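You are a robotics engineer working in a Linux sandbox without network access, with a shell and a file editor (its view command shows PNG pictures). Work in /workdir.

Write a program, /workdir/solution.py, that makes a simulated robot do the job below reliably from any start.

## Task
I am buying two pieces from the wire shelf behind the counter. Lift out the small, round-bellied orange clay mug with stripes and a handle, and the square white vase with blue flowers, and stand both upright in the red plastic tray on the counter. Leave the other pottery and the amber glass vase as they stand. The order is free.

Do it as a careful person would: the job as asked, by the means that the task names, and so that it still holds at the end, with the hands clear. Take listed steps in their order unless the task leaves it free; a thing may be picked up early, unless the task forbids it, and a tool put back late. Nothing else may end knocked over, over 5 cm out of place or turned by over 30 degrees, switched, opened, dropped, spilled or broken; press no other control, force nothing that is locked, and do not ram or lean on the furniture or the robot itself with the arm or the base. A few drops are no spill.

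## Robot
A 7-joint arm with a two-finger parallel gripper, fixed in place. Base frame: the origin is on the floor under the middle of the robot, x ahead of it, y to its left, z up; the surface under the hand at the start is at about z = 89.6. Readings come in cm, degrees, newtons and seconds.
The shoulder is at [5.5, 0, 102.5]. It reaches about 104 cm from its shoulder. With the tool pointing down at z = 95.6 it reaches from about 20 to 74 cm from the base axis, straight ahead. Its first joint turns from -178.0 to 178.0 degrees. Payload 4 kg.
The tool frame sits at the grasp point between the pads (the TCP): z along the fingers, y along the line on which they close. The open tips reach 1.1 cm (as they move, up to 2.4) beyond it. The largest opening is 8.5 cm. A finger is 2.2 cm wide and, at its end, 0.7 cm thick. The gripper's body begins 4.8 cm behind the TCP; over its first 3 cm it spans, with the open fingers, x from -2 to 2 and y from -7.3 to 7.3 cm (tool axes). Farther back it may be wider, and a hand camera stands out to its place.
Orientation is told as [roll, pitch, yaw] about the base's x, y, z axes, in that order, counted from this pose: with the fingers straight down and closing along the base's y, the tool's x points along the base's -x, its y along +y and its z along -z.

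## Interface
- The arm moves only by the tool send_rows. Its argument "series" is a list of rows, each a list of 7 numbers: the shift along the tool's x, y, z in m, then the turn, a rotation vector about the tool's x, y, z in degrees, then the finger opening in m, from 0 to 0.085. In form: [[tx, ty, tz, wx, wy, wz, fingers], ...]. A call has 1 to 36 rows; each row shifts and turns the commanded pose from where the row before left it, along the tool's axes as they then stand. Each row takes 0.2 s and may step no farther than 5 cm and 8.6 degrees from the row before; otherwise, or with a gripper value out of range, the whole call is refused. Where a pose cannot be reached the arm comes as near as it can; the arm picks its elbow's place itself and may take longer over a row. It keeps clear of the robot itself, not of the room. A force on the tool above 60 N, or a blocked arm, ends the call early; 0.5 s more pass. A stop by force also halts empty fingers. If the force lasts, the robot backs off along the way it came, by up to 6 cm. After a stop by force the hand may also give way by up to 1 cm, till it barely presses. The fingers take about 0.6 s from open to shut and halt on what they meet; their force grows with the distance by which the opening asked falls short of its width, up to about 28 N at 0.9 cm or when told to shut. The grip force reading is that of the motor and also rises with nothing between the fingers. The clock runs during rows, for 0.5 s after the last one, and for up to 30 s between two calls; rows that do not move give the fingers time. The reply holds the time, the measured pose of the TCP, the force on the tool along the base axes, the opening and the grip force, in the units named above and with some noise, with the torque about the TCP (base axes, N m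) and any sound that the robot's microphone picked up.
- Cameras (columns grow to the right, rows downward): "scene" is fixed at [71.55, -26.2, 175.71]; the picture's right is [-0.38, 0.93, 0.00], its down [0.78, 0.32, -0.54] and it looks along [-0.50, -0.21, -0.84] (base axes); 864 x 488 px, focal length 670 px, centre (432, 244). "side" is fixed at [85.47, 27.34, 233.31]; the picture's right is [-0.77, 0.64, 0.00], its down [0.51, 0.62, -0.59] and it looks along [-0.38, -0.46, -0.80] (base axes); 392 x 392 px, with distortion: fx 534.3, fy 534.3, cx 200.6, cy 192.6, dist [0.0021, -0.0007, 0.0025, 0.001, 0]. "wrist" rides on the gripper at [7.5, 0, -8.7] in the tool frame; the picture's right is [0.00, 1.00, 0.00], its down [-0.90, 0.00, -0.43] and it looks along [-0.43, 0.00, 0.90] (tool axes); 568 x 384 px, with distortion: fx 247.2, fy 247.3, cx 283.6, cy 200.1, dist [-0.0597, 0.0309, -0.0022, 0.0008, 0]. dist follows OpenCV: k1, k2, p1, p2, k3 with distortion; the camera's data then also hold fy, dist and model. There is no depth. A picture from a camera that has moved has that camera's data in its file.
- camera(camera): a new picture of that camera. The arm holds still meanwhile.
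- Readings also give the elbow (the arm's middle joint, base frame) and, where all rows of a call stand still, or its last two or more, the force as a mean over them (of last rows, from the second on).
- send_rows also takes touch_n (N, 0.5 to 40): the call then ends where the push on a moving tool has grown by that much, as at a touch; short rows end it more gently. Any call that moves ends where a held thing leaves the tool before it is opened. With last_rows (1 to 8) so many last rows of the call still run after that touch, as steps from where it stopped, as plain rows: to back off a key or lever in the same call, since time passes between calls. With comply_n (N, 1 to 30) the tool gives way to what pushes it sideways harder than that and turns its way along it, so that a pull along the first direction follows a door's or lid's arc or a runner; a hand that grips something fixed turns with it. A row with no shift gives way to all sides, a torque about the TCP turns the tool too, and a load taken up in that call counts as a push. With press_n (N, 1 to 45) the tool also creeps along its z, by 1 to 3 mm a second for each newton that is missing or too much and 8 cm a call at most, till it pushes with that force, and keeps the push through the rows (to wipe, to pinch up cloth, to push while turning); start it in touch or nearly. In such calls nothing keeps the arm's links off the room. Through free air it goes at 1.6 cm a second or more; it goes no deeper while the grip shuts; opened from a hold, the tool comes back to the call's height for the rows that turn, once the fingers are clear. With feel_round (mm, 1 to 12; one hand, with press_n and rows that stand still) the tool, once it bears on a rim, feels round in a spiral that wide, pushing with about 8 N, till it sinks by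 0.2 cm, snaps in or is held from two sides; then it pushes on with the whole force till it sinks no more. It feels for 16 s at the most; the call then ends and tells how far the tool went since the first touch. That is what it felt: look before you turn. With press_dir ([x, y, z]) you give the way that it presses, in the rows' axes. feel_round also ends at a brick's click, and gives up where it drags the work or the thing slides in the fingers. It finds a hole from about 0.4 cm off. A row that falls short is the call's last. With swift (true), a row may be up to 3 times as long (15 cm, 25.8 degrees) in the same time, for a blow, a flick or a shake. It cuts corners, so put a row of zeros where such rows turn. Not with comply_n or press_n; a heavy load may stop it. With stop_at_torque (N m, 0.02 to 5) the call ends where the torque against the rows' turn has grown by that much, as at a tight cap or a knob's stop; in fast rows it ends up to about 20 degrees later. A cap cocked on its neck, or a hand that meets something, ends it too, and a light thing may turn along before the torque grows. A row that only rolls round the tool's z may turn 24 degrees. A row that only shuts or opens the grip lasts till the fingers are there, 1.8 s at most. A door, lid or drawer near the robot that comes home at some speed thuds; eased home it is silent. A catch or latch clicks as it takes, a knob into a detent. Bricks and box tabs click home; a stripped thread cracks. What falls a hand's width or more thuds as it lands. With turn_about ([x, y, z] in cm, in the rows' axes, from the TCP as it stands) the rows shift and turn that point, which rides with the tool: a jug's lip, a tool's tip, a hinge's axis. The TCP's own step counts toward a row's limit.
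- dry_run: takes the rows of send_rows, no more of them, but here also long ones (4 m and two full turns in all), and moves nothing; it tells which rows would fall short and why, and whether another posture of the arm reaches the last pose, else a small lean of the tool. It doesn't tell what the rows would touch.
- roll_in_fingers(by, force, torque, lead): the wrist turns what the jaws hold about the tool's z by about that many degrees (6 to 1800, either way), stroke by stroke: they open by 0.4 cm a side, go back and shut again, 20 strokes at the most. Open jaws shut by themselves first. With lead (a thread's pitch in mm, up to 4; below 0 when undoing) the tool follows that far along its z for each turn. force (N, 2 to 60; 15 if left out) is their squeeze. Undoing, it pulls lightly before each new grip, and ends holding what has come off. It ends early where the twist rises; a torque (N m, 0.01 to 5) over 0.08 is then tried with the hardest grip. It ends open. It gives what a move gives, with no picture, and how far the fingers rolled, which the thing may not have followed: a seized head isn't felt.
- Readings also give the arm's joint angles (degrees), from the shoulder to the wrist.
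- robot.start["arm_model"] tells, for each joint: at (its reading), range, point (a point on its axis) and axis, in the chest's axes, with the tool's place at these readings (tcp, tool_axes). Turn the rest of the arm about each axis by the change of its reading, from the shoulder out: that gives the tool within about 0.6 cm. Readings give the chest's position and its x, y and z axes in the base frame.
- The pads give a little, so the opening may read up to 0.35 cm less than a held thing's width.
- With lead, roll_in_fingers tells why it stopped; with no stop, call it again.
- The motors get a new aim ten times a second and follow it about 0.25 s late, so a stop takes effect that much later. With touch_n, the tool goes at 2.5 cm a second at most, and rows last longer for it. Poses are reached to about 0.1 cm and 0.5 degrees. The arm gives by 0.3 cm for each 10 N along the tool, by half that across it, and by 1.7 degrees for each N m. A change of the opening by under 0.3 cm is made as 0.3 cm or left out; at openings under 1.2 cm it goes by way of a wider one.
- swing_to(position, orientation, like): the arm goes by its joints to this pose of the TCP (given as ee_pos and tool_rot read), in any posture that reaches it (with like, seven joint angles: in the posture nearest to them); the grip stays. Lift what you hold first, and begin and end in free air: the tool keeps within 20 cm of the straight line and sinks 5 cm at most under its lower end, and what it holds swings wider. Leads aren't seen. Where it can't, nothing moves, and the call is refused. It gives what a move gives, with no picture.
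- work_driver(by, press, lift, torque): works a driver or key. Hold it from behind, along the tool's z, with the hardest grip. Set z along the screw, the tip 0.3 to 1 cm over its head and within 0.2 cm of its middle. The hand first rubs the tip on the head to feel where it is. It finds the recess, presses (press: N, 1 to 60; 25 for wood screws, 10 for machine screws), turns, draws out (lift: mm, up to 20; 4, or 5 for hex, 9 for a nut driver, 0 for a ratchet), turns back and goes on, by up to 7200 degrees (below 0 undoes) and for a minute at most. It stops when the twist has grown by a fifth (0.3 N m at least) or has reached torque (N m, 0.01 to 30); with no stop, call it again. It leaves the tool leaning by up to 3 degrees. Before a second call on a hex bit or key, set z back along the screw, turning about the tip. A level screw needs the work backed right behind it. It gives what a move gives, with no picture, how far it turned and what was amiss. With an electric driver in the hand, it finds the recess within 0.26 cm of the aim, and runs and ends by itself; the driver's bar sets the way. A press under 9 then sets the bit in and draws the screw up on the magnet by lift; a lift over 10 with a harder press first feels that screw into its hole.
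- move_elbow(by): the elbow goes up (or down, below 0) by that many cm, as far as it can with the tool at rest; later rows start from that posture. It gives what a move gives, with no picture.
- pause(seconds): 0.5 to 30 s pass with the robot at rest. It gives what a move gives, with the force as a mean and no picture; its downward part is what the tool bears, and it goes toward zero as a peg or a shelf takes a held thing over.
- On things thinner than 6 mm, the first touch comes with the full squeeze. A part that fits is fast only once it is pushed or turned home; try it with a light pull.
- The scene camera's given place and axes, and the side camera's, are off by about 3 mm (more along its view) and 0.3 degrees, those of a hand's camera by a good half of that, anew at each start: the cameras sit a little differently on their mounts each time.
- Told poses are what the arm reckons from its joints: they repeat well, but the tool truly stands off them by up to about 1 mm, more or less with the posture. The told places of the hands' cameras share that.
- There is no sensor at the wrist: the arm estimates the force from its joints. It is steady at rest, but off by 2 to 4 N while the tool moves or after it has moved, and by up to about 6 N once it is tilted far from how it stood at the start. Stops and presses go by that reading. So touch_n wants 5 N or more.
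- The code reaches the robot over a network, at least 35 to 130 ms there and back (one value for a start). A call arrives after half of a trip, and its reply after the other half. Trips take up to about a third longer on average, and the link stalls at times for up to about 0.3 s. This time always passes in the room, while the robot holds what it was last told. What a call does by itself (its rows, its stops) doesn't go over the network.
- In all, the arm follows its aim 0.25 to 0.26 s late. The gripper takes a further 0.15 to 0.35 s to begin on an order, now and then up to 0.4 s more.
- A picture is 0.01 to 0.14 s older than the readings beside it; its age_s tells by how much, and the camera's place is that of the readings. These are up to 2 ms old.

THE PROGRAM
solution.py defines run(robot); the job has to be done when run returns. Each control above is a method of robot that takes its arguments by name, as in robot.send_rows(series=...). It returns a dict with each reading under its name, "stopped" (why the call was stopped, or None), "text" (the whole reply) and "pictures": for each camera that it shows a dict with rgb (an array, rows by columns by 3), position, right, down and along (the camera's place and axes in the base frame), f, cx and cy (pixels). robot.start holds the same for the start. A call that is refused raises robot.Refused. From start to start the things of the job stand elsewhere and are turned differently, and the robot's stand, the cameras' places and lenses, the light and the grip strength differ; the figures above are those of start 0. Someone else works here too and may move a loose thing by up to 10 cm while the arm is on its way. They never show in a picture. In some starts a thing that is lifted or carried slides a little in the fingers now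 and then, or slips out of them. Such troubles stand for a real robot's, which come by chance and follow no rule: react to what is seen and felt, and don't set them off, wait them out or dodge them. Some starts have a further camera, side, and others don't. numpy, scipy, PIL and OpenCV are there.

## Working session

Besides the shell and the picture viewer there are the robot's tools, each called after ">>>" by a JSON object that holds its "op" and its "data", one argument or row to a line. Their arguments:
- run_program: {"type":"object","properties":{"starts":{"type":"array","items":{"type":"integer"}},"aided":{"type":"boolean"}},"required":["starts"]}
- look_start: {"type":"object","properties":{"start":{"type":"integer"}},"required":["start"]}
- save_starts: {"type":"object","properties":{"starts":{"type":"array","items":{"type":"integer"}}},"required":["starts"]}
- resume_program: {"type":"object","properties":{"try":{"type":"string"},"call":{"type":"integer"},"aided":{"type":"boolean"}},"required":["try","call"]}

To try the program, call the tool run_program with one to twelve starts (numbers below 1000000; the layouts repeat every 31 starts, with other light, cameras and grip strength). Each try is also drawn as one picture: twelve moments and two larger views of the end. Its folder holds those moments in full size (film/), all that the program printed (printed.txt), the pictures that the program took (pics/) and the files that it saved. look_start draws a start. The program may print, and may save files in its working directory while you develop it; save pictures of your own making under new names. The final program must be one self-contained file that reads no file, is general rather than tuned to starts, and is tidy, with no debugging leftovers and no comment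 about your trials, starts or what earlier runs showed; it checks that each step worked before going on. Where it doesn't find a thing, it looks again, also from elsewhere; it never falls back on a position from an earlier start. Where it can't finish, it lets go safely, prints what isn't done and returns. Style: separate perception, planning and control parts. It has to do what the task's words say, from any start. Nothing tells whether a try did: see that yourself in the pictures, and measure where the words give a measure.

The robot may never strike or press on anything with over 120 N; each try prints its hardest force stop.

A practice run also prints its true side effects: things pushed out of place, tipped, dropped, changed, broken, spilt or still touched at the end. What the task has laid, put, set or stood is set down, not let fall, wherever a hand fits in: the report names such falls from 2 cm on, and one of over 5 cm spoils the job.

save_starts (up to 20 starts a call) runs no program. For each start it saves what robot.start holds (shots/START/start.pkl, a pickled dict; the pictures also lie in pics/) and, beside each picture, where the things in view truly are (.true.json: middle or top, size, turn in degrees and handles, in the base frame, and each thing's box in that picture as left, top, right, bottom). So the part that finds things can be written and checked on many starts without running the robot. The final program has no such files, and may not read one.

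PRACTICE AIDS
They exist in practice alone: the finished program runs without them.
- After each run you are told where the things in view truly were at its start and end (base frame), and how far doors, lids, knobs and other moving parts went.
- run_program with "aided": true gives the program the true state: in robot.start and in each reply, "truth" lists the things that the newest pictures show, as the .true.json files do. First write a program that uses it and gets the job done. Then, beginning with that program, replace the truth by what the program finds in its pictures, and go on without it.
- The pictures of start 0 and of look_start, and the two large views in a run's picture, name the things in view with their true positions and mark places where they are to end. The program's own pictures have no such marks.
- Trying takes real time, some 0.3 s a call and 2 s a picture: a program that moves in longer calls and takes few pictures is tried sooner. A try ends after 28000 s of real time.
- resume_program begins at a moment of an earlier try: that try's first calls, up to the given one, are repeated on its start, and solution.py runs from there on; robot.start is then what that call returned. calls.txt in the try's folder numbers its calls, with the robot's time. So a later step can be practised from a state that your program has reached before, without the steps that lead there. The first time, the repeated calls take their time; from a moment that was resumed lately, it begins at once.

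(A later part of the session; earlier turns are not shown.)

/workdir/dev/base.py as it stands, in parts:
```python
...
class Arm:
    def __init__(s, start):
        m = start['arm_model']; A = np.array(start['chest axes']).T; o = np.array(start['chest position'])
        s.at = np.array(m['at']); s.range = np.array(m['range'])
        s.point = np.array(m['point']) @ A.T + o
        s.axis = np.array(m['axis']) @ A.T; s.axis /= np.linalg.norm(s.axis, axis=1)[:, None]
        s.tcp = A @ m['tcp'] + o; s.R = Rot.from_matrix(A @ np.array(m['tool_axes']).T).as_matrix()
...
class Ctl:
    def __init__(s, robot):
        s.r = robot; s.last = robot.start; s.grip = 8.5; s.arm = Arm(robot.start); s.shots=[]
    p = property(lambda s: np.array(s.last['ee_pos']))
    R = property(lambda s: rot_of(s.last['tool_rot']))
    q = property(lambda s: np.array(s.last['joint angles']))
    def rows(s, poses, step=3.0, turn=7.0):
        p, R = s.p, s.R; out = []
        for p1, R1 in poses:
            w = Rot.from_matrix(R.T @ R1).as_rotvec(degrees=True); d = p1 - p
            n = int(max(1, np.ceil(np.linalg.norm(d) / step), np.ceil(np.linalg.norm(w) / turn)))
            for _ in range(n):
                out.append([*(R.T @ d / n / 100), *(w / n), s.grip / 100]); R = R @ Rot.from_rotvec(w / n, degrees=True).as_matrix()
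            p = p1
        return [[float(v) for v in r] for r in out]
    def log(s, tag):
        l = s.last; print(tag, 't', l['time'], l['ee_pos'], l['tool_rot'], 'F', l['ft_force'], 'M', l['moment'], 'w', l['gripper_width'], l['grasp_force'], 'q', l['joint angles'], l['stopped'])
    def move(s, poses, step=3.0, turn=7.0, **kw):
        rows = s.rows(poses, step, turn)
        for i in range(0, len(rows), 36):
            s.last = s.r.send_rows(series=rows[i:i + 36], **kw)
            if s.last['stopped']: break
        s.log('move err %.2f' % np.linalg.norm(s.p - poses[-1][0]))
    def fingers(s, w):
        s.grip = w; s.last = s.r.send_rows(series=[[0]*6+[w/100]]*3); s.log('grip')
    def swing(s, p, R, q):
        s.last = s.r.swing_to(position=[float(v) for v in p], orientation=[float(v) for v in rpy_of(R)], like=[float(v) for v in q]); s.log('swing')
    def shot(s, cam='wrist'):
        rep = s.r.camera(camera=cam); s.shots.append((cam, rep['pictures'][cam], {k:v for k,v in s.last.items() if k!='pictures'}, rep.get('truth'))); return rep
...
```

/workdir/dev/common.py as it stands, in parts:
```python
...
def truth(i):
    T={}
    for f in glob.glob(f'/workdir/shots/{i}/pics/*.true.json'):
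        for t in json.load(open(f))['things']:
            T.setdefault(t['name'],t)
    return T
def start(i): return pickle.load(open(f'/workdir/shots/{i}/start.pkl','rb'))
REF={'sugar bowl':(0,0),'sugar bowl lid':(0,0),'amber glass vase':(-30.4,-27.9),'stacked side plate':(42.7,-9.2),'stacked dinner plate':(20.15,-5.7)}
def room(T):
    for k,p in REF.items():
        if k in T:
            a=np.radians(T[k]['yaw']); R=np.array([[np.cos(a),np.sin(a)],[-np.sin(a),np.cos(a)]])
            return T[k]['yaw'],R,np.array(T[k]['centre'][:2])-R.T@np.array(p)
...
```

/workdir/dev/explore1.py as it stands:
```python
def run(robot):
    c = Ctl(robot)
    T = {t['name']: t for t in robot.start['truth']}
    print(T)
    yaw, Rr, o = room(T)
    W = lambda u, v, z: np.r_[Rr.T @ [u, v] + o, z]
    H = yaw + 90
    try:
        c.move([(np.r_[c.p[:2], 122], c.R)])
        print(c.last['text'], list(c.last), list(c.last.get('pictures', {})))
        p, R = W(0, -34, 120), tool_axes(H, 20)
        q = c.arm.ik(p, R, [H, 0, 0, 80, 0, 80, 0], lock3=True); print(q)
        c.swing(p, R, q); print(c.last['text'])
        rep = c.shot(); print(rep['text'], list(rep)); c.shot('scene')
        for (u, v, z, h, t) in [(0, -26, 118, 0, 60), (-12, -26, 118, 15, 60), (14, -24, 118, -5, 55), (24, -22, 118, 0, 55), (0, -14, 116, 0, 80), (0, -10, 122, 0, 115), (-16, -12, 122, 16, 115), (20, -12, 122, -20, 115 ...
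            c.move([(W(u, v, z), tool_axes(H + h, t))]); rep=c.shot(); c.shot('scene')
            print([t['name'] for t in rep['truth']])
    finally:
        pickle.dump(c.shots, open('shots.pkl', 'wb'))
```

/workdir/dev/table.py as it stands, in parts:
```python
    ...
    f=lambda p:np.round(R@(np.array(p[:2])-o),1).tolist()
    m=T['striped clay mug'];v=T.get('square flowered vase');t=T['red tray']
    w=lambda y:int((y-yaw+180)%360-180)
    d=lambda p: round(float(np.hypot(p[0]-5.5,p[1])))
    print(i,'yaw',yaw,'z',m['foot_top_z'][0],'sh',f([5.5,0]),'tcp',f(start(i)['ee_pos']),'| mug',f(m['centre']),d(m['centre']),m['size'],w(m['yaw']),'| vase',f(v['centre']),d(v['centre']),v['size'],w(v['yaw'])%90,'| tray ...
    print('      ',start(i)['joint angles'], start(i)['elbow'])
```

View /workdir/dev/v/a.png

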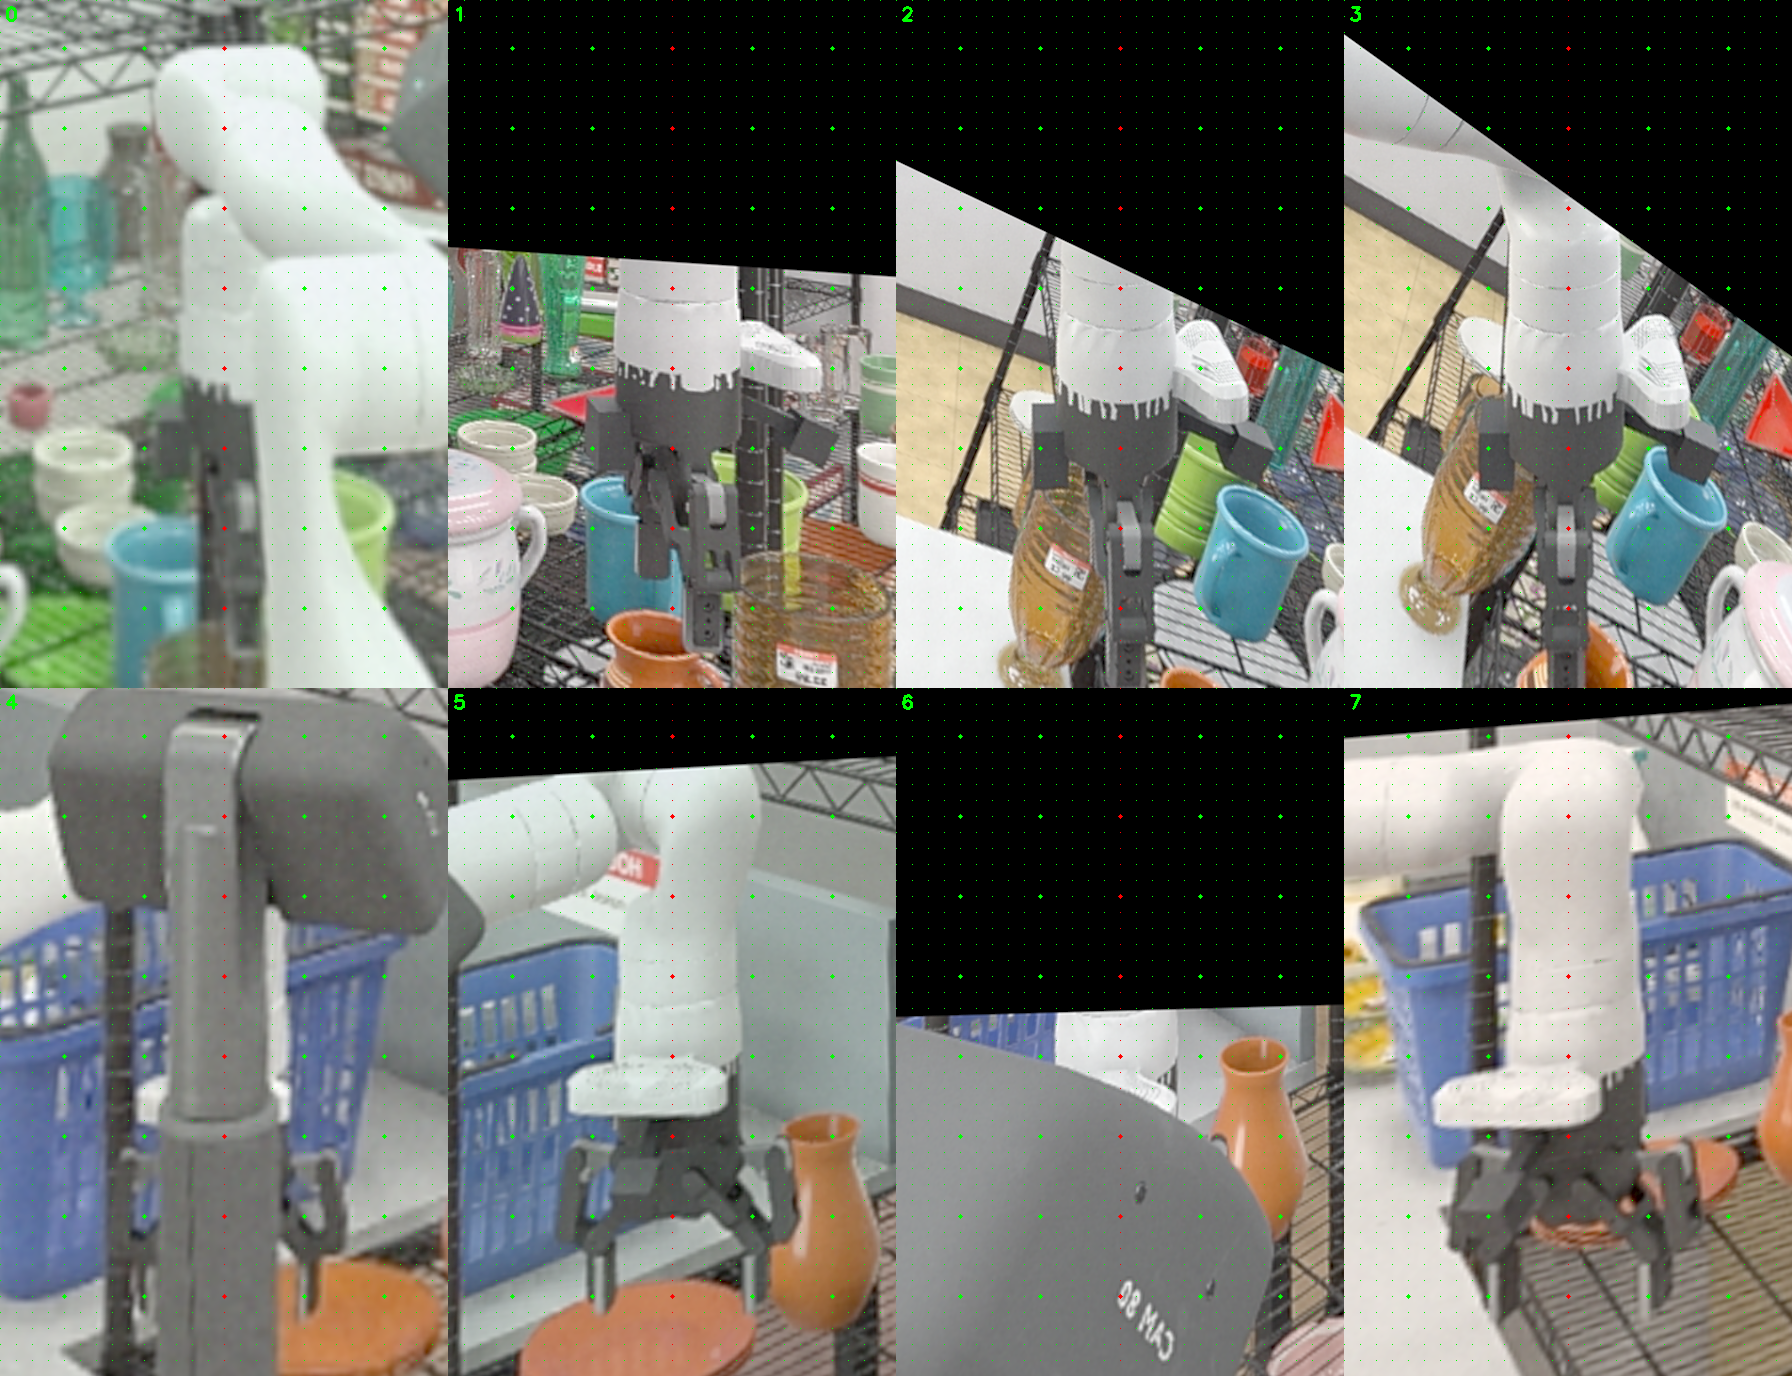

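```bash
cd /workdir; grep "^chest axes" runs/003_start1/printed.txt | head -1; cat > dev/exp2.py <<'E'
import numpy as np, cv2, pickle, time
from dataclasses import dataclass, replace
from scipy import ndimage
from scipy.spatial.transform import Rotation as Rot
TOOL_DOWN = np.diag([-1.0, 1.0, -1.0])
def wrap(a): return (a + 180) % 360 - 180
def unit(deg):
    a = np.radians(deg); return np.stack([np.cos(a), np.sin(a)], -1)
def bearing(v): return np.degrees(np.arctan2(v[..., 1], v[..., 0]))
def tool_axes(pose):
    h, t = np.radians(pose[..., 3]), np.radians(pose[..., 4])
    ch, sh, ct, st = np.cos(h), np.sin(h), np.cos(t), np.sin(t)
    return np.stack([np.stack([ch*ct, sh*ct, st], -1), np.stack([sh, -ch, 0*h], -1), np.stack([ch*st, sh*st, -ct], -1)], -1)
def backed(pose, d):
    return pose - np.concatenate([tool_axes(pose)[..., 2] * d, 0 * pose[..., :2]], -1)
def raised(pose, d): return pose + np.array([0, 0, d, 0, 0])
class Frame:
    def __init__(s, yaw=0.0, origin=(0, 0, 0)):
        s.yaw = yaw; s.origin = np.array(origin, float); s.axes = Rot.from_euler('z', yaw, degrees=True).as_matrix()
    def inward(s, p): return (np.asarray(p) - s.origin) @ s.axes
    def outward(s, p): return s.axes @ p + s.origin
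class Arm:
    def __init__(s, start, frame):
        m = start['arm_model']; A = np.array(start['chest axes']) @ frame.axes; o = frame.inward(start['chest position'])
        s.at = np.array(m['at']); s.range = np.array(m['range']); s.yaw = frame.yaw
        s.point = np.array(m['point']) @ A + o
        s.axis = np.array(m['axis']) @ A; s.axis /= np.linalg.norm(s.axis, axis=1)[:, None]
        s.tcp = m['tcp'] @ A + o; s.R = Rot.from_matrix((np.array(m['tool_axes']) @ A).T).as_matrix()
        s.shoulder = np.r_[s.point[0, :2], s.point[1, 2]]
        s.upper, s.fore, s.hand = (np.linalg.norm(v) for v in (s.point[3]-s.point[1], s.point[5]-s.point[3], s.tcp-s.point[5]))
    def fk(s, q):
        Rs = Rot.from_rotvec(s.axis * np.radians(q - s.at)[:, None]).as_matrix()
        R = np.eye(3); t = np.zeros(3); P = []; Ax = []
        for Rj, p, a in zip(Rs, s.point, s.axis):
            P.append(R @ p + t); Ax.append(R @ a)
            t = t + R @ (p - Rj @ p); R = R @ Rj
        return R @ s.tcp + t, R @ s.R, np.array(P), np.array(Ax)
    def ik(s, pose, q, n=80, lock3=False):
        q = np.array(q, float); p, R = pose[:3], tool_axes(pose)
        for _ in range(n):
            p0, R0, P, Ax = s.fk(q)
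            e = np.r_[p - p0, 30 * Rot.from_matrix(R @ R0.T).as_rotvec()]
            if np.linalg.norm(e) < 0.05: return q
            J = np.vstack([np.cross(Ax, p0 - P).T, 30 * Ax.T])
            if lock3: J[:,2]=0
            d = np.degrees(J.T @ np.linalg.solve(J @ J.T + 1.0 * np.eye(6), e))
            q = np.clip(q + d * min(1, 20 / np.abs(d).max()), s.range[:, 0], s.range[:, 1])
    def upright(s, pose):
        b = bearing(backed(pose, s.hand)[:2] - s.shoulder[:2])
        return s.ik(pose, [wrap(b + s.yaw), 10, 0, 85, 0, 70, -wrap(pose[3] - b) * np.sign(s.axis[6] @ s.R[:, 2])], lock3=True)
    def links(s, poses):
        z = tool_axes(poses)[..., 2]; wrist = poses[..., :3] - s.hand * z
        d = wrist - s.shoulder; D = np.linalg.norm(d, axis=-1); r = np.maximum(np.hypot(d[..., 0], d[..., 1]), 1e-6)
        e = np.arctan2(d[..., 2], r) + np.arccos(np.clip((s.upper**2 + D**2 - s.fore**2) / (2 * s.upper * D), -1, 1))
        elbow = s.shoulder + s.upper * np.stack([np.cos(e) * d[..., 0] / r, np.cos(e) * d[..., 1] / r, np.sin(e)], -1)
        bend = np.degrees(np.arccos(np.clip(((wrist - elbow) * z).sum(-1) / s.fore, -1, 1)))
        roll = np.abs(wrap(poses[..., 3] - bearing(d)))
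        slack = np.minimum.reduce([1.5 * (s.upper + s.fore - 0.8 - D), 0.5 * (D - 27), (113 - bend) / 3, 0.5 * (r - 8), (150 - roll) / 5])
        return elbow, wrist, slack
def hand_spheres(opening):
    f = opening / 2; tip = 1.1 + 1.3 * np.sqrt(max(0, 1 - (opening / 8.5) ** 2))
    S = [(0, 0, -9.5, 4.0), (0, 0, -13, 4.2), (0, 0, -17, 4.3), (0, 0, -21, 4.3), (0, 0, -26, 5.0), (0, 0, -31, 5.5), (-3.6, 0, -10.8, 2.6), (8, 0, -10, 2.2), (0, 0, -6.8, 2.2)]
    for g in (-1, 1):
        S += [(0, g * (f + 0.1), tip - 0.9, 1.1), (0, g * (f + 0.3), tip - 2.8, 1.3), (0, g * (f + 0.9), tip - 5.2, 2.1), (0, g * (3.3 + 0.45 * f), -6.3, 2.3), (0, g * 5.0, -8.3, 2.2), (6, g * 2.6, -15, 2.8)]
    return np.array(S)
class Space:
    LOW = np.array([-70., -50, 0]); SHAPE = (141, 116, 62)
    def __init__(s, cyl):
        X, Y = np.meshgrid(*(s.LOW[i] + np.arange(s.SHAPE[i]) for i in (0, 1)), indexing='ij')
        Z = np.arange(s.SHAPE[2]); s.field = np.full(s.SHAPE, 30, np.float32); s.flat = np.full(s.SHAPE[:2], 30, np.float32)
        for x, y, r, h, solid in cyl:
            d = np.hypot(X - x, Y - y) - r
            if solid: s.flat = np.minimum(s.flat, d)
            s.field = np.minimum(s.field, np.hypot(np.maximum(d, 0)[..., None], np.maximum(Z - h, 0)) + np.minimum(np.maximum(d[..., None], Z - h), 0))
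    def gap(s, P):
        d = ndimage.map_coordinates(s.field, np.moveaxis(P - s.LOW, -1, 0), order=1, mode='nearest')
        a, b = 3.0 - P[..., 1], 54.3 - P[..., 2]
        deck = np.hypot(np.maximum(a, 0), np.maximum(b, 0)) + np.minimum(np.maximum(a, b), 0)
        return np.minimum(np.minimum(d, deck), P[..., 2] + 1)
    def ground_gap(s, P):
        return ndimage.map_coordinates(s.flat, np.moveaxis(P - s.LOW[:2], -1, 0), order=1, mode='nearest')
def room_for(arm, space, poses, opening, discs=()):
    S = hand_spheres(opening); R = tool_axes(poses)
    P = poses[..., None, :3] + S[:, :3] @ np.swapaxes(R, -1, -2)
    gaps = [(space.gap(P) - S[:, 3]).min(-1)]
    elbow, wrist, slack = arm.links(poses)
    k = np.linspace(0, .8, 5)[:, None]
    gaps += [slack, space.gap(elbow[..., None, :] * (1 - k) + wrist[..., None, :] * k).min(-1) - 5.5]
    for dist, ang, r in discs:
        gaps.append(space.ground_gap(poses[..., :2] + dist * unit(poses[..., 3] + ang)) - r)
    return np.stack(gaps, -1)
def risk(gaps): return np.exp(np.clip(2.5 - gaps, -20, 10) / 0.9).sum(-1)
WEIGHT = np.array([1, 1, 1, 0.2, 0.3])
def route(start, goal, room, spread, vias=2):
    rng = np.random.default_rng(0); k = ((np.arange(14) + .5) / 14)[:, None]
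    def cost(V):
        N = np.concatenate([np.broadcast_to(start, (len(V), 1, 5)), V, np.broadcast_to(goal, (len(V), 1, 5))], 1)
        step = np.diff(N, axis=1); L = np.linalg.norm(step * WEIGHT, axis=-1)
        return (L * (1 + 2 * risk(room(N[:, :-1, None] + step[:, :, None] * k)).mean(-1))).sum(-1)
    V = np.linspace(start, goal, vias + 2)[None, 1:-1]; C = cost(V)
    for scale in np.geomspace(1, 0.04, 12):
        new = V[rng.integers(len(V), size=300)] + rng.normal(size=(300, vias, 5)) * spread * scale * (rng.random((300, vias, 5)) < .7)
        V, C = np.concatenate([V, new]), np.concatenate([C, cost(new)])
        keep = np.argsort(C)[:12]; V, C = V[keep], C[keep]
    path = densify([start, *V[0], goal])
    return path, room(path).min(0)
def densify(nodes, step=1.0):
    out = [nodes[0]]
    for a, b in zip(nodes[:-1], nodes[1:]):
        out += list(np.linspace(a, b, int(np.ceil(np.linalg.norm((b - a) * WEIGHT) / step)) + 1)[1:])
    return np.array(out)
def grasps(arm, space, kind, xy, top, yaw):
    b = bearing(xy - arm.shoulder[:2])
    H, T = np.meshgrid(b + np.arange(-135, 136, 5.), np.arange(-40, 66, 5.)); H, T = H.ravel(), T.ravel()
    G = np.column_stack([np.tile([*xy, top - 0.2], (len(H), 1)), H, T]); R = tool_axes(G)
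    depth = 0.6 if kind == 'mug' else -0.2
    G[:, :3] += R[..., 2] * (depth - 0.5 * np.abs(np.sin(np.radians(T))))[:, None] - R[..., 0] * (0.5 * np.sin(np.radians(T)))[:, None]
    op = 8.5 if kind == 'mug' else 6.5
    gaps = np.stack([room_for(arm, space, p, op) for p in (G, backed(G, 3), backed(G, 6), raised(G, 2.5))]).min(0)
    cost = risk(gaps) + (T / 45) ** 2 + (wrap(H - b) / 120) ** 2
    if kind == 'mug':
        off = np.abs(wrap(2 * (H - yaw))) / 2
        cost += np.exp((off - 42) / 4)
    i = np.argsort(cost)
    return G[i], gaps[i], op
def placings(arm, space, grasp, xy, spots, op, discs):
    out = []
    for spot in spots:
        b = bearing(spot - arm.shoulder[:2]); H = b + np.arange(-135, 136, 5.)
        off = grasp[:2] - xy
        out.append(np.column_stack([spot + np.linalg.norm(off) * unit(bearing(off) + H - grasp[3]), 0 * H + grasp[2] + 0.45, H, 0 * H + grasp[4]]))
    G = np.concatenate(out)
    gaps = np.stack([room_for(arm, space, p, op) for p in (G, backed(G, 5), raised(G, 5))]).min(0)
    cost = risk(gaps) + ((G[:, 3] - grasp[3]) / 120) ** 2 + risk(room_for(arm, space, G, op, discs)[:, 3:])
    i = np.argmin(cost); return G[i], gaps[i]
class Ctl:
    def __init__(s, robot, frame):
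        s.r = robot; s.last = robot.start; s.grip = 8.5; s.frame = frame; s.arm = Arm(robot.start, frame); s.shots = []
    p = property(lambda s: s.frame.inward(s.last['ee_pos']))
    R = property(lambda s: s.frame.axes.T @ Rot.from_euler('xyz', s.last['tool_rot'], degrees=True).as_matrix() @ TOOL_DOWN)
    q = property(lambda s: np.array(s.last['joint angles']))
    @property
    def pose(s):
        R = s.R; h = bearing(np.array([-R[1, 1], R[0, 1]]))
        return np.r_[s.p, 90 + wrap(h - 90), np.degrees(np.arctan2(R[2, 0], -R[2, 2]))]
    def rows(s, poses, step, turn):
        N = np.array([s.pose, *poses]); N[0, 3] = N[1, 3] + wrap(N[0, 3] - N[1, 3]); d = np.diff(N, axis=0)
        t = np.r_[0, np.cumsum(np.maximum(np.linalg.norm(d[:, :3], axis=1) / step, np.hypot(d[:, 3], d[:, 4]) / turn) + 1e-9)]
        at = np.linspace(0, t[-1], int(np.ceil(t[-1])) + 1)[1:]
        p, R = s.p, s.R; out = []
        for pose in np.column_stack([np.interp(at, t, c) for c in N.T]):
            R1 = tool_axes(pose)
            out.append([float(v) for v in (*(R.T @ (pose[:3] - p) / 100), *Rot.from_matrix(R.T @ R1).as_rotvec(degrees=True), s.grip / 100)]); p, R = pose[:3], R1
        return out
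    def thing(s, name):
        t = [t for t in s.last['truth'] if t['name'] == name][0]
        return s.frame.inward(t.get('centre', t.get('top'))), t['yaw'] - s.frame.yaw, t
    def log(s, tag):
        l = s.last; f = lambda n: (s.thing(n)[0].round(1).tolist(), s.thing(n)[1], s.thing(n)[2].get('tilt'))
        print(tag, 't', l['time'], s.pose.round(1).tolist(), 'F', l['ft_force'], 'w', l['gripper_width'], l['grasp_force'], 'q', np.round(l['joint angles']).astype(int).tolist(), l['stopped'], '|', f(MUG), f(VASE), f('red tray'), [x for x in l['text'].split('\n') if 'sound' in x or 'hear' in x])
    def move(s, poses, step=3.0, turn=7.0, chunk=36, **kw):
        rows = s.rows(poses, step, turn)
        for i in range(0, len(rows), chunk):
            s.last = s.r.send_rows(series=rows[i:i + chunk], **kw)
            s.log('move err %.2f' % np.linalg.norm(s.p - poses[-1][:3]))
            if s.last['stopped']: return False
        return True
    def fingers(s, w):
        s.grip = w; s.last = s.r.send_rows(series=[[0]*6+[w/100]]*3); s.log('grip')
    def swing(s, pose):
        q = s.arm.upright(pose)
        s.last = s.r.swing_to(position=s.frame.outward(pose[:3]).tolist(), orientation=Rot.from_matrix(s.frame.axes @ tool_axes(pose) @ TOOL_DOWN).as_euler('xyz', degrees=True).tolist(), like=q.tolist()); s.log('swing')
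    def shot(s, tag, cam='wrist'):
        rep = s.r.camera(camera=cam); s.shots.append((cam, rep['pictures'][cam], {k: v for k, v in s.last.items() if k != 'pictures'}, rep.get('truth'), tag)); return rep
MUG, VASE = 'striped clay mug', 'square flowered vase'
REF={'sugar bowl':(0,0),'sugar bowl lid':(0,0),'amber glass vase':(-30.4,-27.9),'stacked side plate':(42.7,-9.0),'stacked dinner plate':(20.15,-5.7)}
OBST = [(0,0,4.9,11.4),(-30.4,-27.9,5.5,18.5),(-28,6.5,9.8,19),(-28,6.5,2,22),(-20.6,13.9,2,15),(-35.4,-.9,2,15),(-6,27.2,10,25),(15.1,23.2,5.4,12),(29.2,24,6,14),(39.3,7.2,5.3,16.5),(42.7,-8.8,9,3.5),(-48.7,-3.7,6.5,11.5),(-38.7,-19.5,1.5,70),(-42.4,-19.5,1.5,70),(53.8,-19.5,1.5,70)]
def true_frame(things):
    T = {t['name']: t for t in things}
    for k, p in REF.items():
        if k in T:
            f = Frame(T[k]['yaw']); f.origin = np.r_[T[k]['centre'][:2], T[MUG]['foot_top_z'][0]] - f.axes @ [*p, 0]
            u = f.inward([6, 0, 0])[0]; f.origin = f.outward([u, -23, 0])
            return f, [(x - u, y + 23, r, h, 1) for x, y, r, h in OBST]
HOME = np.array([0, -11, 30, 90, 20.])
def plan(c, obst, name):
    kind = 'mug' if name == MUG else 'vase'
    def axis(n):
        p, yaw, t = c.thing(n)
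        return p[:2] - (0.85 * unit(yaw) if n == MUG else 0), yaw, t['foot_top_z'][1] - c.frame.origin[2]
    xy, yaw, top = axis(name); oxy, oyaw, otop = axis(VASE if kind == 'mug' else MUG)
    tp, tyaw, tt = c.thing('red tray'); L, Wd = tt['size'][0] / 2 + 1.1, tt['size'][1] / 2 + 1.1; a, b = unit(tyaw), unit(tyaw + 90)
    cyl = obst + [(*oxy, 4.8, otop, 1)] + ([(*(oxy + 5 * unit(oyaw)), 1.2, 8, 1)] if kind == 'vase' else [])
    space = Space(cyl)
    G, gaps, op = grasps(c.arm, space, kind, xy, top, yaw); g = G[0]
    off = xy - g[:2]; discs = [(np.linalg.norm(off), bearing(off) - g[3], 4.4 if kind == 'mug' else 4.7)]
    if kind == 'mug': off = off + 5.1 * unit(yaw); discs.append((np.linalg.norm(off), bearing(off) - g[3], 1.0))
    spots = sorted([tp[:2] + s * (L - 8.3) * a for s in (-1, 1)], key=lambda p: np.linalg.norm(p - c.arm.shoulder[:2]))
    pl, pg = placings(c.arm, space, g, xy, spots[:1] if kind == 'mug' else spots, op, discs)
    def lift(P):
        d = P[..., :2] - tp[:2]; d = np.hypot(np.maximum(np.abs(d @ a) - L, 0), np.maximum(np.abs(d @ b) - Wd, 0))
        P = P.copy(); P[..., 2] = g[2] + np.interp(d, [7, 13], [5.2, 2.2]); return P
    path, cg = route(g, pl, lambda P: room_for(c.arm, space, lift(P), op - 1.5, discs), np.array([12, 12, 0, 20, 0])); path = lift(path)
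    space2 = Space(cyl + [(*xy, 3.5 if kind == 'mug' else 2, top, 1), (*xy, 4.8, top - 4, 1)])
    app, ag = route(c.pose, backed(g, 6), lambda P: room_for(c.arm, space2, P, op), np.array([10, 10, 6, 20, 15]))
    print(name, 'grasp', g.round(1), gaps[0].round(1), 'place', pl.round(1), pg.round(1), 'carry', cg.round(1), 'approach', ag.round(1))
    return g, op, app, path, pl, xy
SURVEY = [(-14, -2, 27, 100, 55), (-8, -2, 27, 95, 55), (-3.5, -2, 27, 92, 55), (4, -2, 27, 88, 55), (14, -2, 27, 85, 55), (2, 6, 27, 90, 55), (0, -4, 23, 90, 52)]
def run(robot):
    frame, obst = true_frame(robot.start['truth']); c = Ctl(robot, frame)
    try:
        c.log('start'); p = c.pose; p[1] = min(p[1], -12); p[2] = 30
        c.move([raised(c.pose, max(0, 24 - c.pose[2])), p]); c.shot('up')
        c.swing(HOME); c.shot('home'); c.shot('home', 'scene')
        c.move([np.array([-14, -11, 28, 105, 20.])]); c.shot('left')
        for p in SURVEY:
            c.move([np.array(p, float)]); c.shot('survey')
        for name in (MUG, VASE):
            for attempt in range(3):
                c.swing(HOME); c.shot('home')
                if c.thing(name)[2]['tilt'] > 20: break
                g, op, app, path, pl, xy = plan(c, obst, name); before = c.thing(name)[0]
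                c.grip = op; c.move(app, chunk=6); c.shot('pre ' + name)
                if np.linalg.norm(c.thing(name)[0] - before) > .3:
                    print('MOVED'); c.move(app[::-1]); continue
                c.move([g], step=1, touch_n=8); c.shot('at ' + name); c.fingers(0); c.shot('shut ' + name); c.shot('shut', 'scene')
                ok = c.move(path[:1], step=.6); c.shot('lift ' + name)
                done = 0
                for i in range(0, len(path), 12):
                    if not ok: break
                    ok = c.move(path[i:i + 12], step=1.5, turn=5); c.shot('carry ' + name); done = i
                if ok:
                    c.shot('over', 'scene')
                    ok = c.move([raised(pl, 1.2)], step=.5, touch_n=6) and c.move([raised(pl, -.6)], step=.12, touch_n=5); c.shot('down ' + name)
                    c.fingers(op); c.move([backed(c.pose, 6)], step=1); c.shot('off ' + name); p = c.pose; p[2] = 27; c.move([p])
                    if np.linalg.norm(c.thing(name)[0][:2] - c.thing('red tray')[0][:2]) < 10: break
                else:
                    print('LOST', c.last['text']); c.shot('lost', 'scene'); c.fingers(op); c.shot('lost')
                    c.move([backed(c.pose, 6)]); c.shot('lost'); c.move(route(c.pose, HOME, lambda P: room_for(c.arm, Space(obst), P, op), np.array([10, 10, 6, 20, 15]))[0])
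        c.swing(HOME); c.shot('end')
    finally:
        pickle.dump(c.shots, open('shots.pkl', 'wb'))
E
cat > dev/t_plan.py <<'E'
import sys; sys.path.insert(0,'/workdir/dev')
from exp2 import *
from common import start, truth
class Rb: pass
for i in map(int,sys.argv[1:]):
    r=Rb(); r.start=start(i); r.start['truth']=list(truth(i).values())
    fr,obst=true_frame(r.start['truth']); c=Ctl(r,fr)
    c.last=dict(c.last, ee_pos=fr.outward(HOME[:3]), tool_rot=Rot.from_matrix(fr.axes @ tool_axes(HOME) @ TOOL_DOWN).as_euler('xyz', degrees=True))
    q0=c.arm.upright(HOME); print('==',i,q0.round())
    q=q0
    for p in densify([HOME,np.array([-14, -11, 28, 105, 20.]),*np.array(SURVEY,float)],3):
        q=c.arm.ik(p,q)
    print('survey end',q.round(), room_for(c.arm,Space(obst),densify([HOME,np.array([-14, -11, 28, 105, 20.]),*np.array(SURVEY,float)]),8.5).min(0))
    for n in (MUG,VASE):
        t=time.time(); g,op,app,path,pl,xy=plan(c,obst,n); q=q0; Q=[]
        for p in [*app[::2],g,*path[::2],pl,backed(pl,6)]:
            q=c.arm.ik(p,q)
            if q is None: print('FAIL',p); break
            Q.append(q)
        print('   ',round(time.time()-t,1),np.min(Q,0).round(),np.max(Q,0).round(),len(app),len(path))
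E
python3 dev/t_plan.py 0 1 2 3 5 8 11 14 15 19
```

```text
chest axes: [[1.0, 0.0, 0.0], [0.0, 1.0, 0.0], [0.0, 0.0, 1.0]] ['stopped', 'text', 'time', 'ee_pos', 'tool_rot', 'ft_force', 'moment', 'gripper_width', 'grasp_force', 'joint angles', 'elbow', "joints allow a turn about the tool's z of", 'chest position', 'chest axes', 'truth', 'pictures'] []
== 0 [-93.  -6.   0.  88.  -0.  78.   0.]
survey end [-76. -14.  13. 125.  18.  16. -18.] [12.17002861  4.09068814 23.75581819]
striped clay mug grasp [-47.1   8.    7.9 195.   55. ] [ 1.7  6.5 13.4] place [-12.   -7.    8.3 186.4  55. ] [ 8.1  6.5 17.5] carry [ 2.   6.6 13.6  2.1  2.7] approach [ 2.4  6.5 10.8]
    1.0 [-125.   -6.  -19.   43.  -46.   50.    0.] [-79.  61.   0. 100.  -0.  83. 132.] 58 42
square flowered vase grasp [-27.   30.8  16.4 139.1  50. ] [2.4 5.4 7.9] place [-11.4  -7.3  16.8 156.4  50. ] [16.1  6.8 21.7] carry [2.8 5.6 8.9 1.2] approach [3.7 9.3 6.9]
    1.0 [-152.   -6.  -41.   40.  -50.   26.    0.] [-90.  52.   0. 114.  -0.  78. 109.] 51 48
== 1 [ 50. -10.   0.  90.  -0.  80.   0.]
survey end [ 61. -18.   8. 127.  13.  19. -13.] [ 9.90826601  3.64740365 23.85273127]
striped clay mug grasp [-23.4   7.8   7.7 188.7  15. ] [4.5 9.7 4.9] place [ -5.8 -24.6   8.2 210.5  15. ] [ 7.9  4.4 24.5] carry [4.7 5.4 7.6 4.8 7.3] approach [4.  7.9 4.6]
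    1.0 [ 41. -10.  -7.  61. -25.  63.   0.] [ 63.  39.   3. 124.  -0.  82. 130.] 42 42
square flowered vase grasp [-12.4  30.8  16.7 144.6  45. ] [2.5 4.1 6.2] place [  6.5 -20.2  17.2 141.8  45. ] [16.4  5.3 24.5] carry [2.8 4.3 6.7 1. ] approach [3.7 5.8 5.7]
    1.0 [  5. -10.  -0.  37. -54.  47.   0.] [ 51.  50.  26. 121.  -0.  96. 127.] 47 57
== 2 [ 49. -12.   0.  91.  -0.  82.   0.]
survey end [ 57. -21.   5. 127.  10.  22. -10.] [ 7.71902425  3.48339105 23.95676612]
striped clay mug grasp [-12.5   7.2   7.7  98.9  10. ] [ 4.9 13.4  6.5] place [ 21.7 -19.7   8.1 102.5  10. ] [ 7.8  6.5 24.5] carry [5.7 7.9 8.3 8.4 8.9] approach [4.  6.9 6.5]
    1.0 [ 14. -12.  -9.  83. -11.  58. -10.] [ 58.  25.  17. 117.   6.  82.  70.] 30 46
square flowered vase grasp [ 0.  32.8 16.7 95.  45. ] [ 5.9 16.1  5. ] place [ 21.9 -20.3  17.2 107.5  45. ] [16.4  6.3 24.5] carry [5.  8.  6.5 1.4] approach [3.7 6.9 5. ]
    1.0 [-46. -12. -24.  57. -48.  25.   0.] [ 49.  39.   2. 117.  -0.  91. 119.] 45 72
== 3 [39. -8.  0. 89. -0. 79.  0.]
survey end [ 52. -16.  10. 126.  15.  18. -15.] [ 8.11386563  3.87802296 23.80604593]
striped clay mug grasp [-25.1   9.1   7.6  29.2  -5. ] [3.2 5.  4.9] place [  1.6 -23.2   8.1  36.2  -5. ] [ 7.8  4.8 24.5] carry [0.7 5.8 7.3 2.  5. ] approach [3.4 5.  4.2]
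    1.0 [  35.   -8.  -10.   39.   -6.   64. -118.] [ 58.  46.   5. 122.  10.  95.   0.] 43 50
square flowered vase grasp [-6.3  7.1 16.5 96.7 25. ] [ 6.  12.6 10.7] place [ 11.3 -16.6  16.9 104.9  25. ] [15.9  6.3 24.5] carry [ 6.2  7.5 10.7  7.8] approach [ 4.   8.6 12.4]
    1.0 [ 21. -15.  -4.  87. -18.  49.  -1.] [ 43.  15.  19. 117.   1.  79.  58.] 21 31
== 5 [ 41. -14.   0.  92.  -0.  82.   0.]
survey end [ 48. -23.   4. 129.   9.  23.  -9.] [ 8.69937049  2.85447489 23.94314401]
striped clay mug grasp [-18.2   6.9   7.6  90.3   5. ] [ 4.3 12.5  4.6] place [ 10.2 -14.7   8.1  94.7   5. ] [ 7.8  5.5 21.7] carry [4.6 7.3 7.2 5.9 8.2] approach [4.  6.3 4.6]
    1.0 [ 18. -14. -14.  76.  -3.  57. -29.] [ 54.  29.   1. 120.  10.  82.  29.] 34 39
square flowered vase grasp [-1.2 32.8 16.5 95.9 45. ] [ 5.9 15.4  5. ] place [ 22.7 -17.9  17.  107.8  45. ] [16.2  6.5 24.5] carry [5.1 8.2 6.2 1.2] approach [3.7 6.3 5. ]
    1.0 [-64. -14. -34.  63. -47.  25.  -1.] [ 41.  37.   0. 115.   0.  88. 117.] 44 71
== 8 [ 49. -14.   0.  95.  -0.  79.   0.]
survey end [ 57. -22.   5. 131.  11.  19. -11.] [10.20841243  2.52516411 23.76880048]
striped clay mug grasp [-6.   6.9  7.7 96.9 15. ] [ 6.7 10.7  8.9] place [ 14.2 -26.4   8.2 153.6  15. ] [ 7.9  4.  24.5] carry [8.9 5.4 9.8 7.6 6.5] approach [4.  6.5 8.9]
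    1.0 [ 10. -14.  -7.  95. -16.  46.  -2.] [ 53.  20.  21. 126.   2.  79. 129.] 26 44
square flowered vase grasp [-12.7  30.8  16.6 150.2  45. ] [2.9 6.1 5.9] place [ 12.8 -13.8  17.1 137.   45. ] [16.3  6.6 24.5] carry [3.  5.8 5.7 1.1] approach [3.7 6.5 5.1]
    1.0 [ 18. -14.   0.  43. -61.  47.   0.] [ 56.  48.  45. 119.  -0.  97. 131.] 48 72
== 11 [ 47. -13.   0.  94.  -0.  80.   0.]
survey end [ 55. -21.   5. 130.  11.  20. -11.] [ 7.83743887  2.80312567 23.81249304]
striped clay mug grasp [-23.3  11.3   7.8 143.2  10. ] [ 3.1 13.   3.9] place [ 20.7 -21.1   8.2 146.6  10. ] [ 7.9  6.9 24.5] carry [2.4 6.9 6.7 3.5 3.2] approach [3.3 6.7 3.8]
    1.0 [ -4. -13. -25.  68. -11.  49. -10.] [ 58.  37.   4. 115.   6.  80. 115.] 44 61
square flowered vase grasp [-2.8  8.4 17.  93.1 25. ] [ 4.7 11.5  9.4] place [ 32.3 -24.6  17.4  95.2  25. ] [16.4 10.  24.5] carry [4.9 9.3 9.4 6.2] approach [ 4.   6.7 11.2]
    1.0 [  7. -13.  -2.  91. -30.  48.  -0.] [ 49.  11.  49. 105.   0.  85.  99.] 21 50
== 14 [ 50. -11.   0.  90.  -0.  81.   0.]
survey end [ 60. -19.   6. 127.  12.  20. -11.] [ 8.76764124  3.58523059 23.89619118]
striped clay mug grasp [-32.2   8.5   7.8  21.3 -30. ] [1.8 7.2 8.5] place [ -4.6 -18.4   8.2  25.  -30. ] [ 7.9  7.1 17.1] carry [2.3 8.5 7.5 1.  7.2] approach [1.9 7.2 5.8]
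    1.0 [ 23. -11. -12.  47. -23.  74. -86.] [ 62.  47.   0. 113.   7.  90.   0.] 52 46
square flowered vase grasp [-10.5  30.8  17.4 148.3  50. ] [2.5 4.8 7.7] place [ -0.3  -6.7  17.8 151.4  50. ] [17.1  7.7 21.8] carry [2.8 5.  7.1 0.8] approach [3.7 6.2 6.5]
    1.0 [ 13. -11.  -1.  39. -57.  48.   0.] [ 51.  50.  10. 112.  -0.  89. 120.] 46 45
== 15 [ 47. -13.   0.  94.  -0.  79.   0.]
survey end [ 55. -22.   5. 130.  11.  19. -11.] [12.17002861  2.69739369 23.79141282]
striped clay mug grasp [-35.9   8.3   7.6  55.   -5. ] [1.5 2.6 4.5] place [  5.  -18.7   8.1  58.3  -5. ] [ 7.8  5.3 20.6] carry [1.5 5.2 4.5 2.1 1.9] approach [2.  2.6 4.1]
    1.0 [ 20. -13. -21.  30.  -2.  64. -84.] [ 75.  52.   0. 120.  20. 101.   0.] 51 57
square flowered vase grasp [-15.5  30.7  16.7 152.3  45. ] [3.  4.9 6.1] place [ -3.6 -11.2  17.2 162.5  45. ] [16.4  6.5 21.3] carry [3.2 5.1 5.8 1. ] approach [3.7 6.  5.2]
    1.1 [ 16. -13.  -1.  40. -57.  45.   0.] [ 51.  50.  12. 116.  -0.  91. 124.] 48 50
== 19 [ 6. -5.  0. 87. -0. 78.  0.]
survey end [ 26. -12.  16. 124.  19.  16. -18.] [ 7.29031764  4.52703985 23.77816248]
striped clay mug grasp [-18.    8.9   7.7  27.2   0. ] [3.9 5.8 4.6] place [ 12.  -17.1   8.2  29.7   0. ] [ 7.8  8.2 21.4] carry [ 4.2  8.3  7.2  4.8 10.7] approach [3.9 5.8 4.3]
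    1.0 [-13.  -5.  -8.  44.  -0.  61. -81.] [ 23.  45.   1. 109.  16.  92.   0.] 38 44
square flowered vase grasp [17.4 33.8 17.5 78.2 45. ] [5.1 4.7 5. ] place [23.1 -8.3 18.  86.  45. ] [17.2  6.3 24.5] carry [7.1 4.9 6.7 2.5] approach [3.7 9.2 5. ]
    1.0 [-57.  -5. -14.  39. -52.  25.   0.] [  6.  49.   8. 116.  -0.  78.  80.] 49 46
```

```bash
cd /workdir; cp dev/exp2.py solution.py
```

```text
(no output)
```

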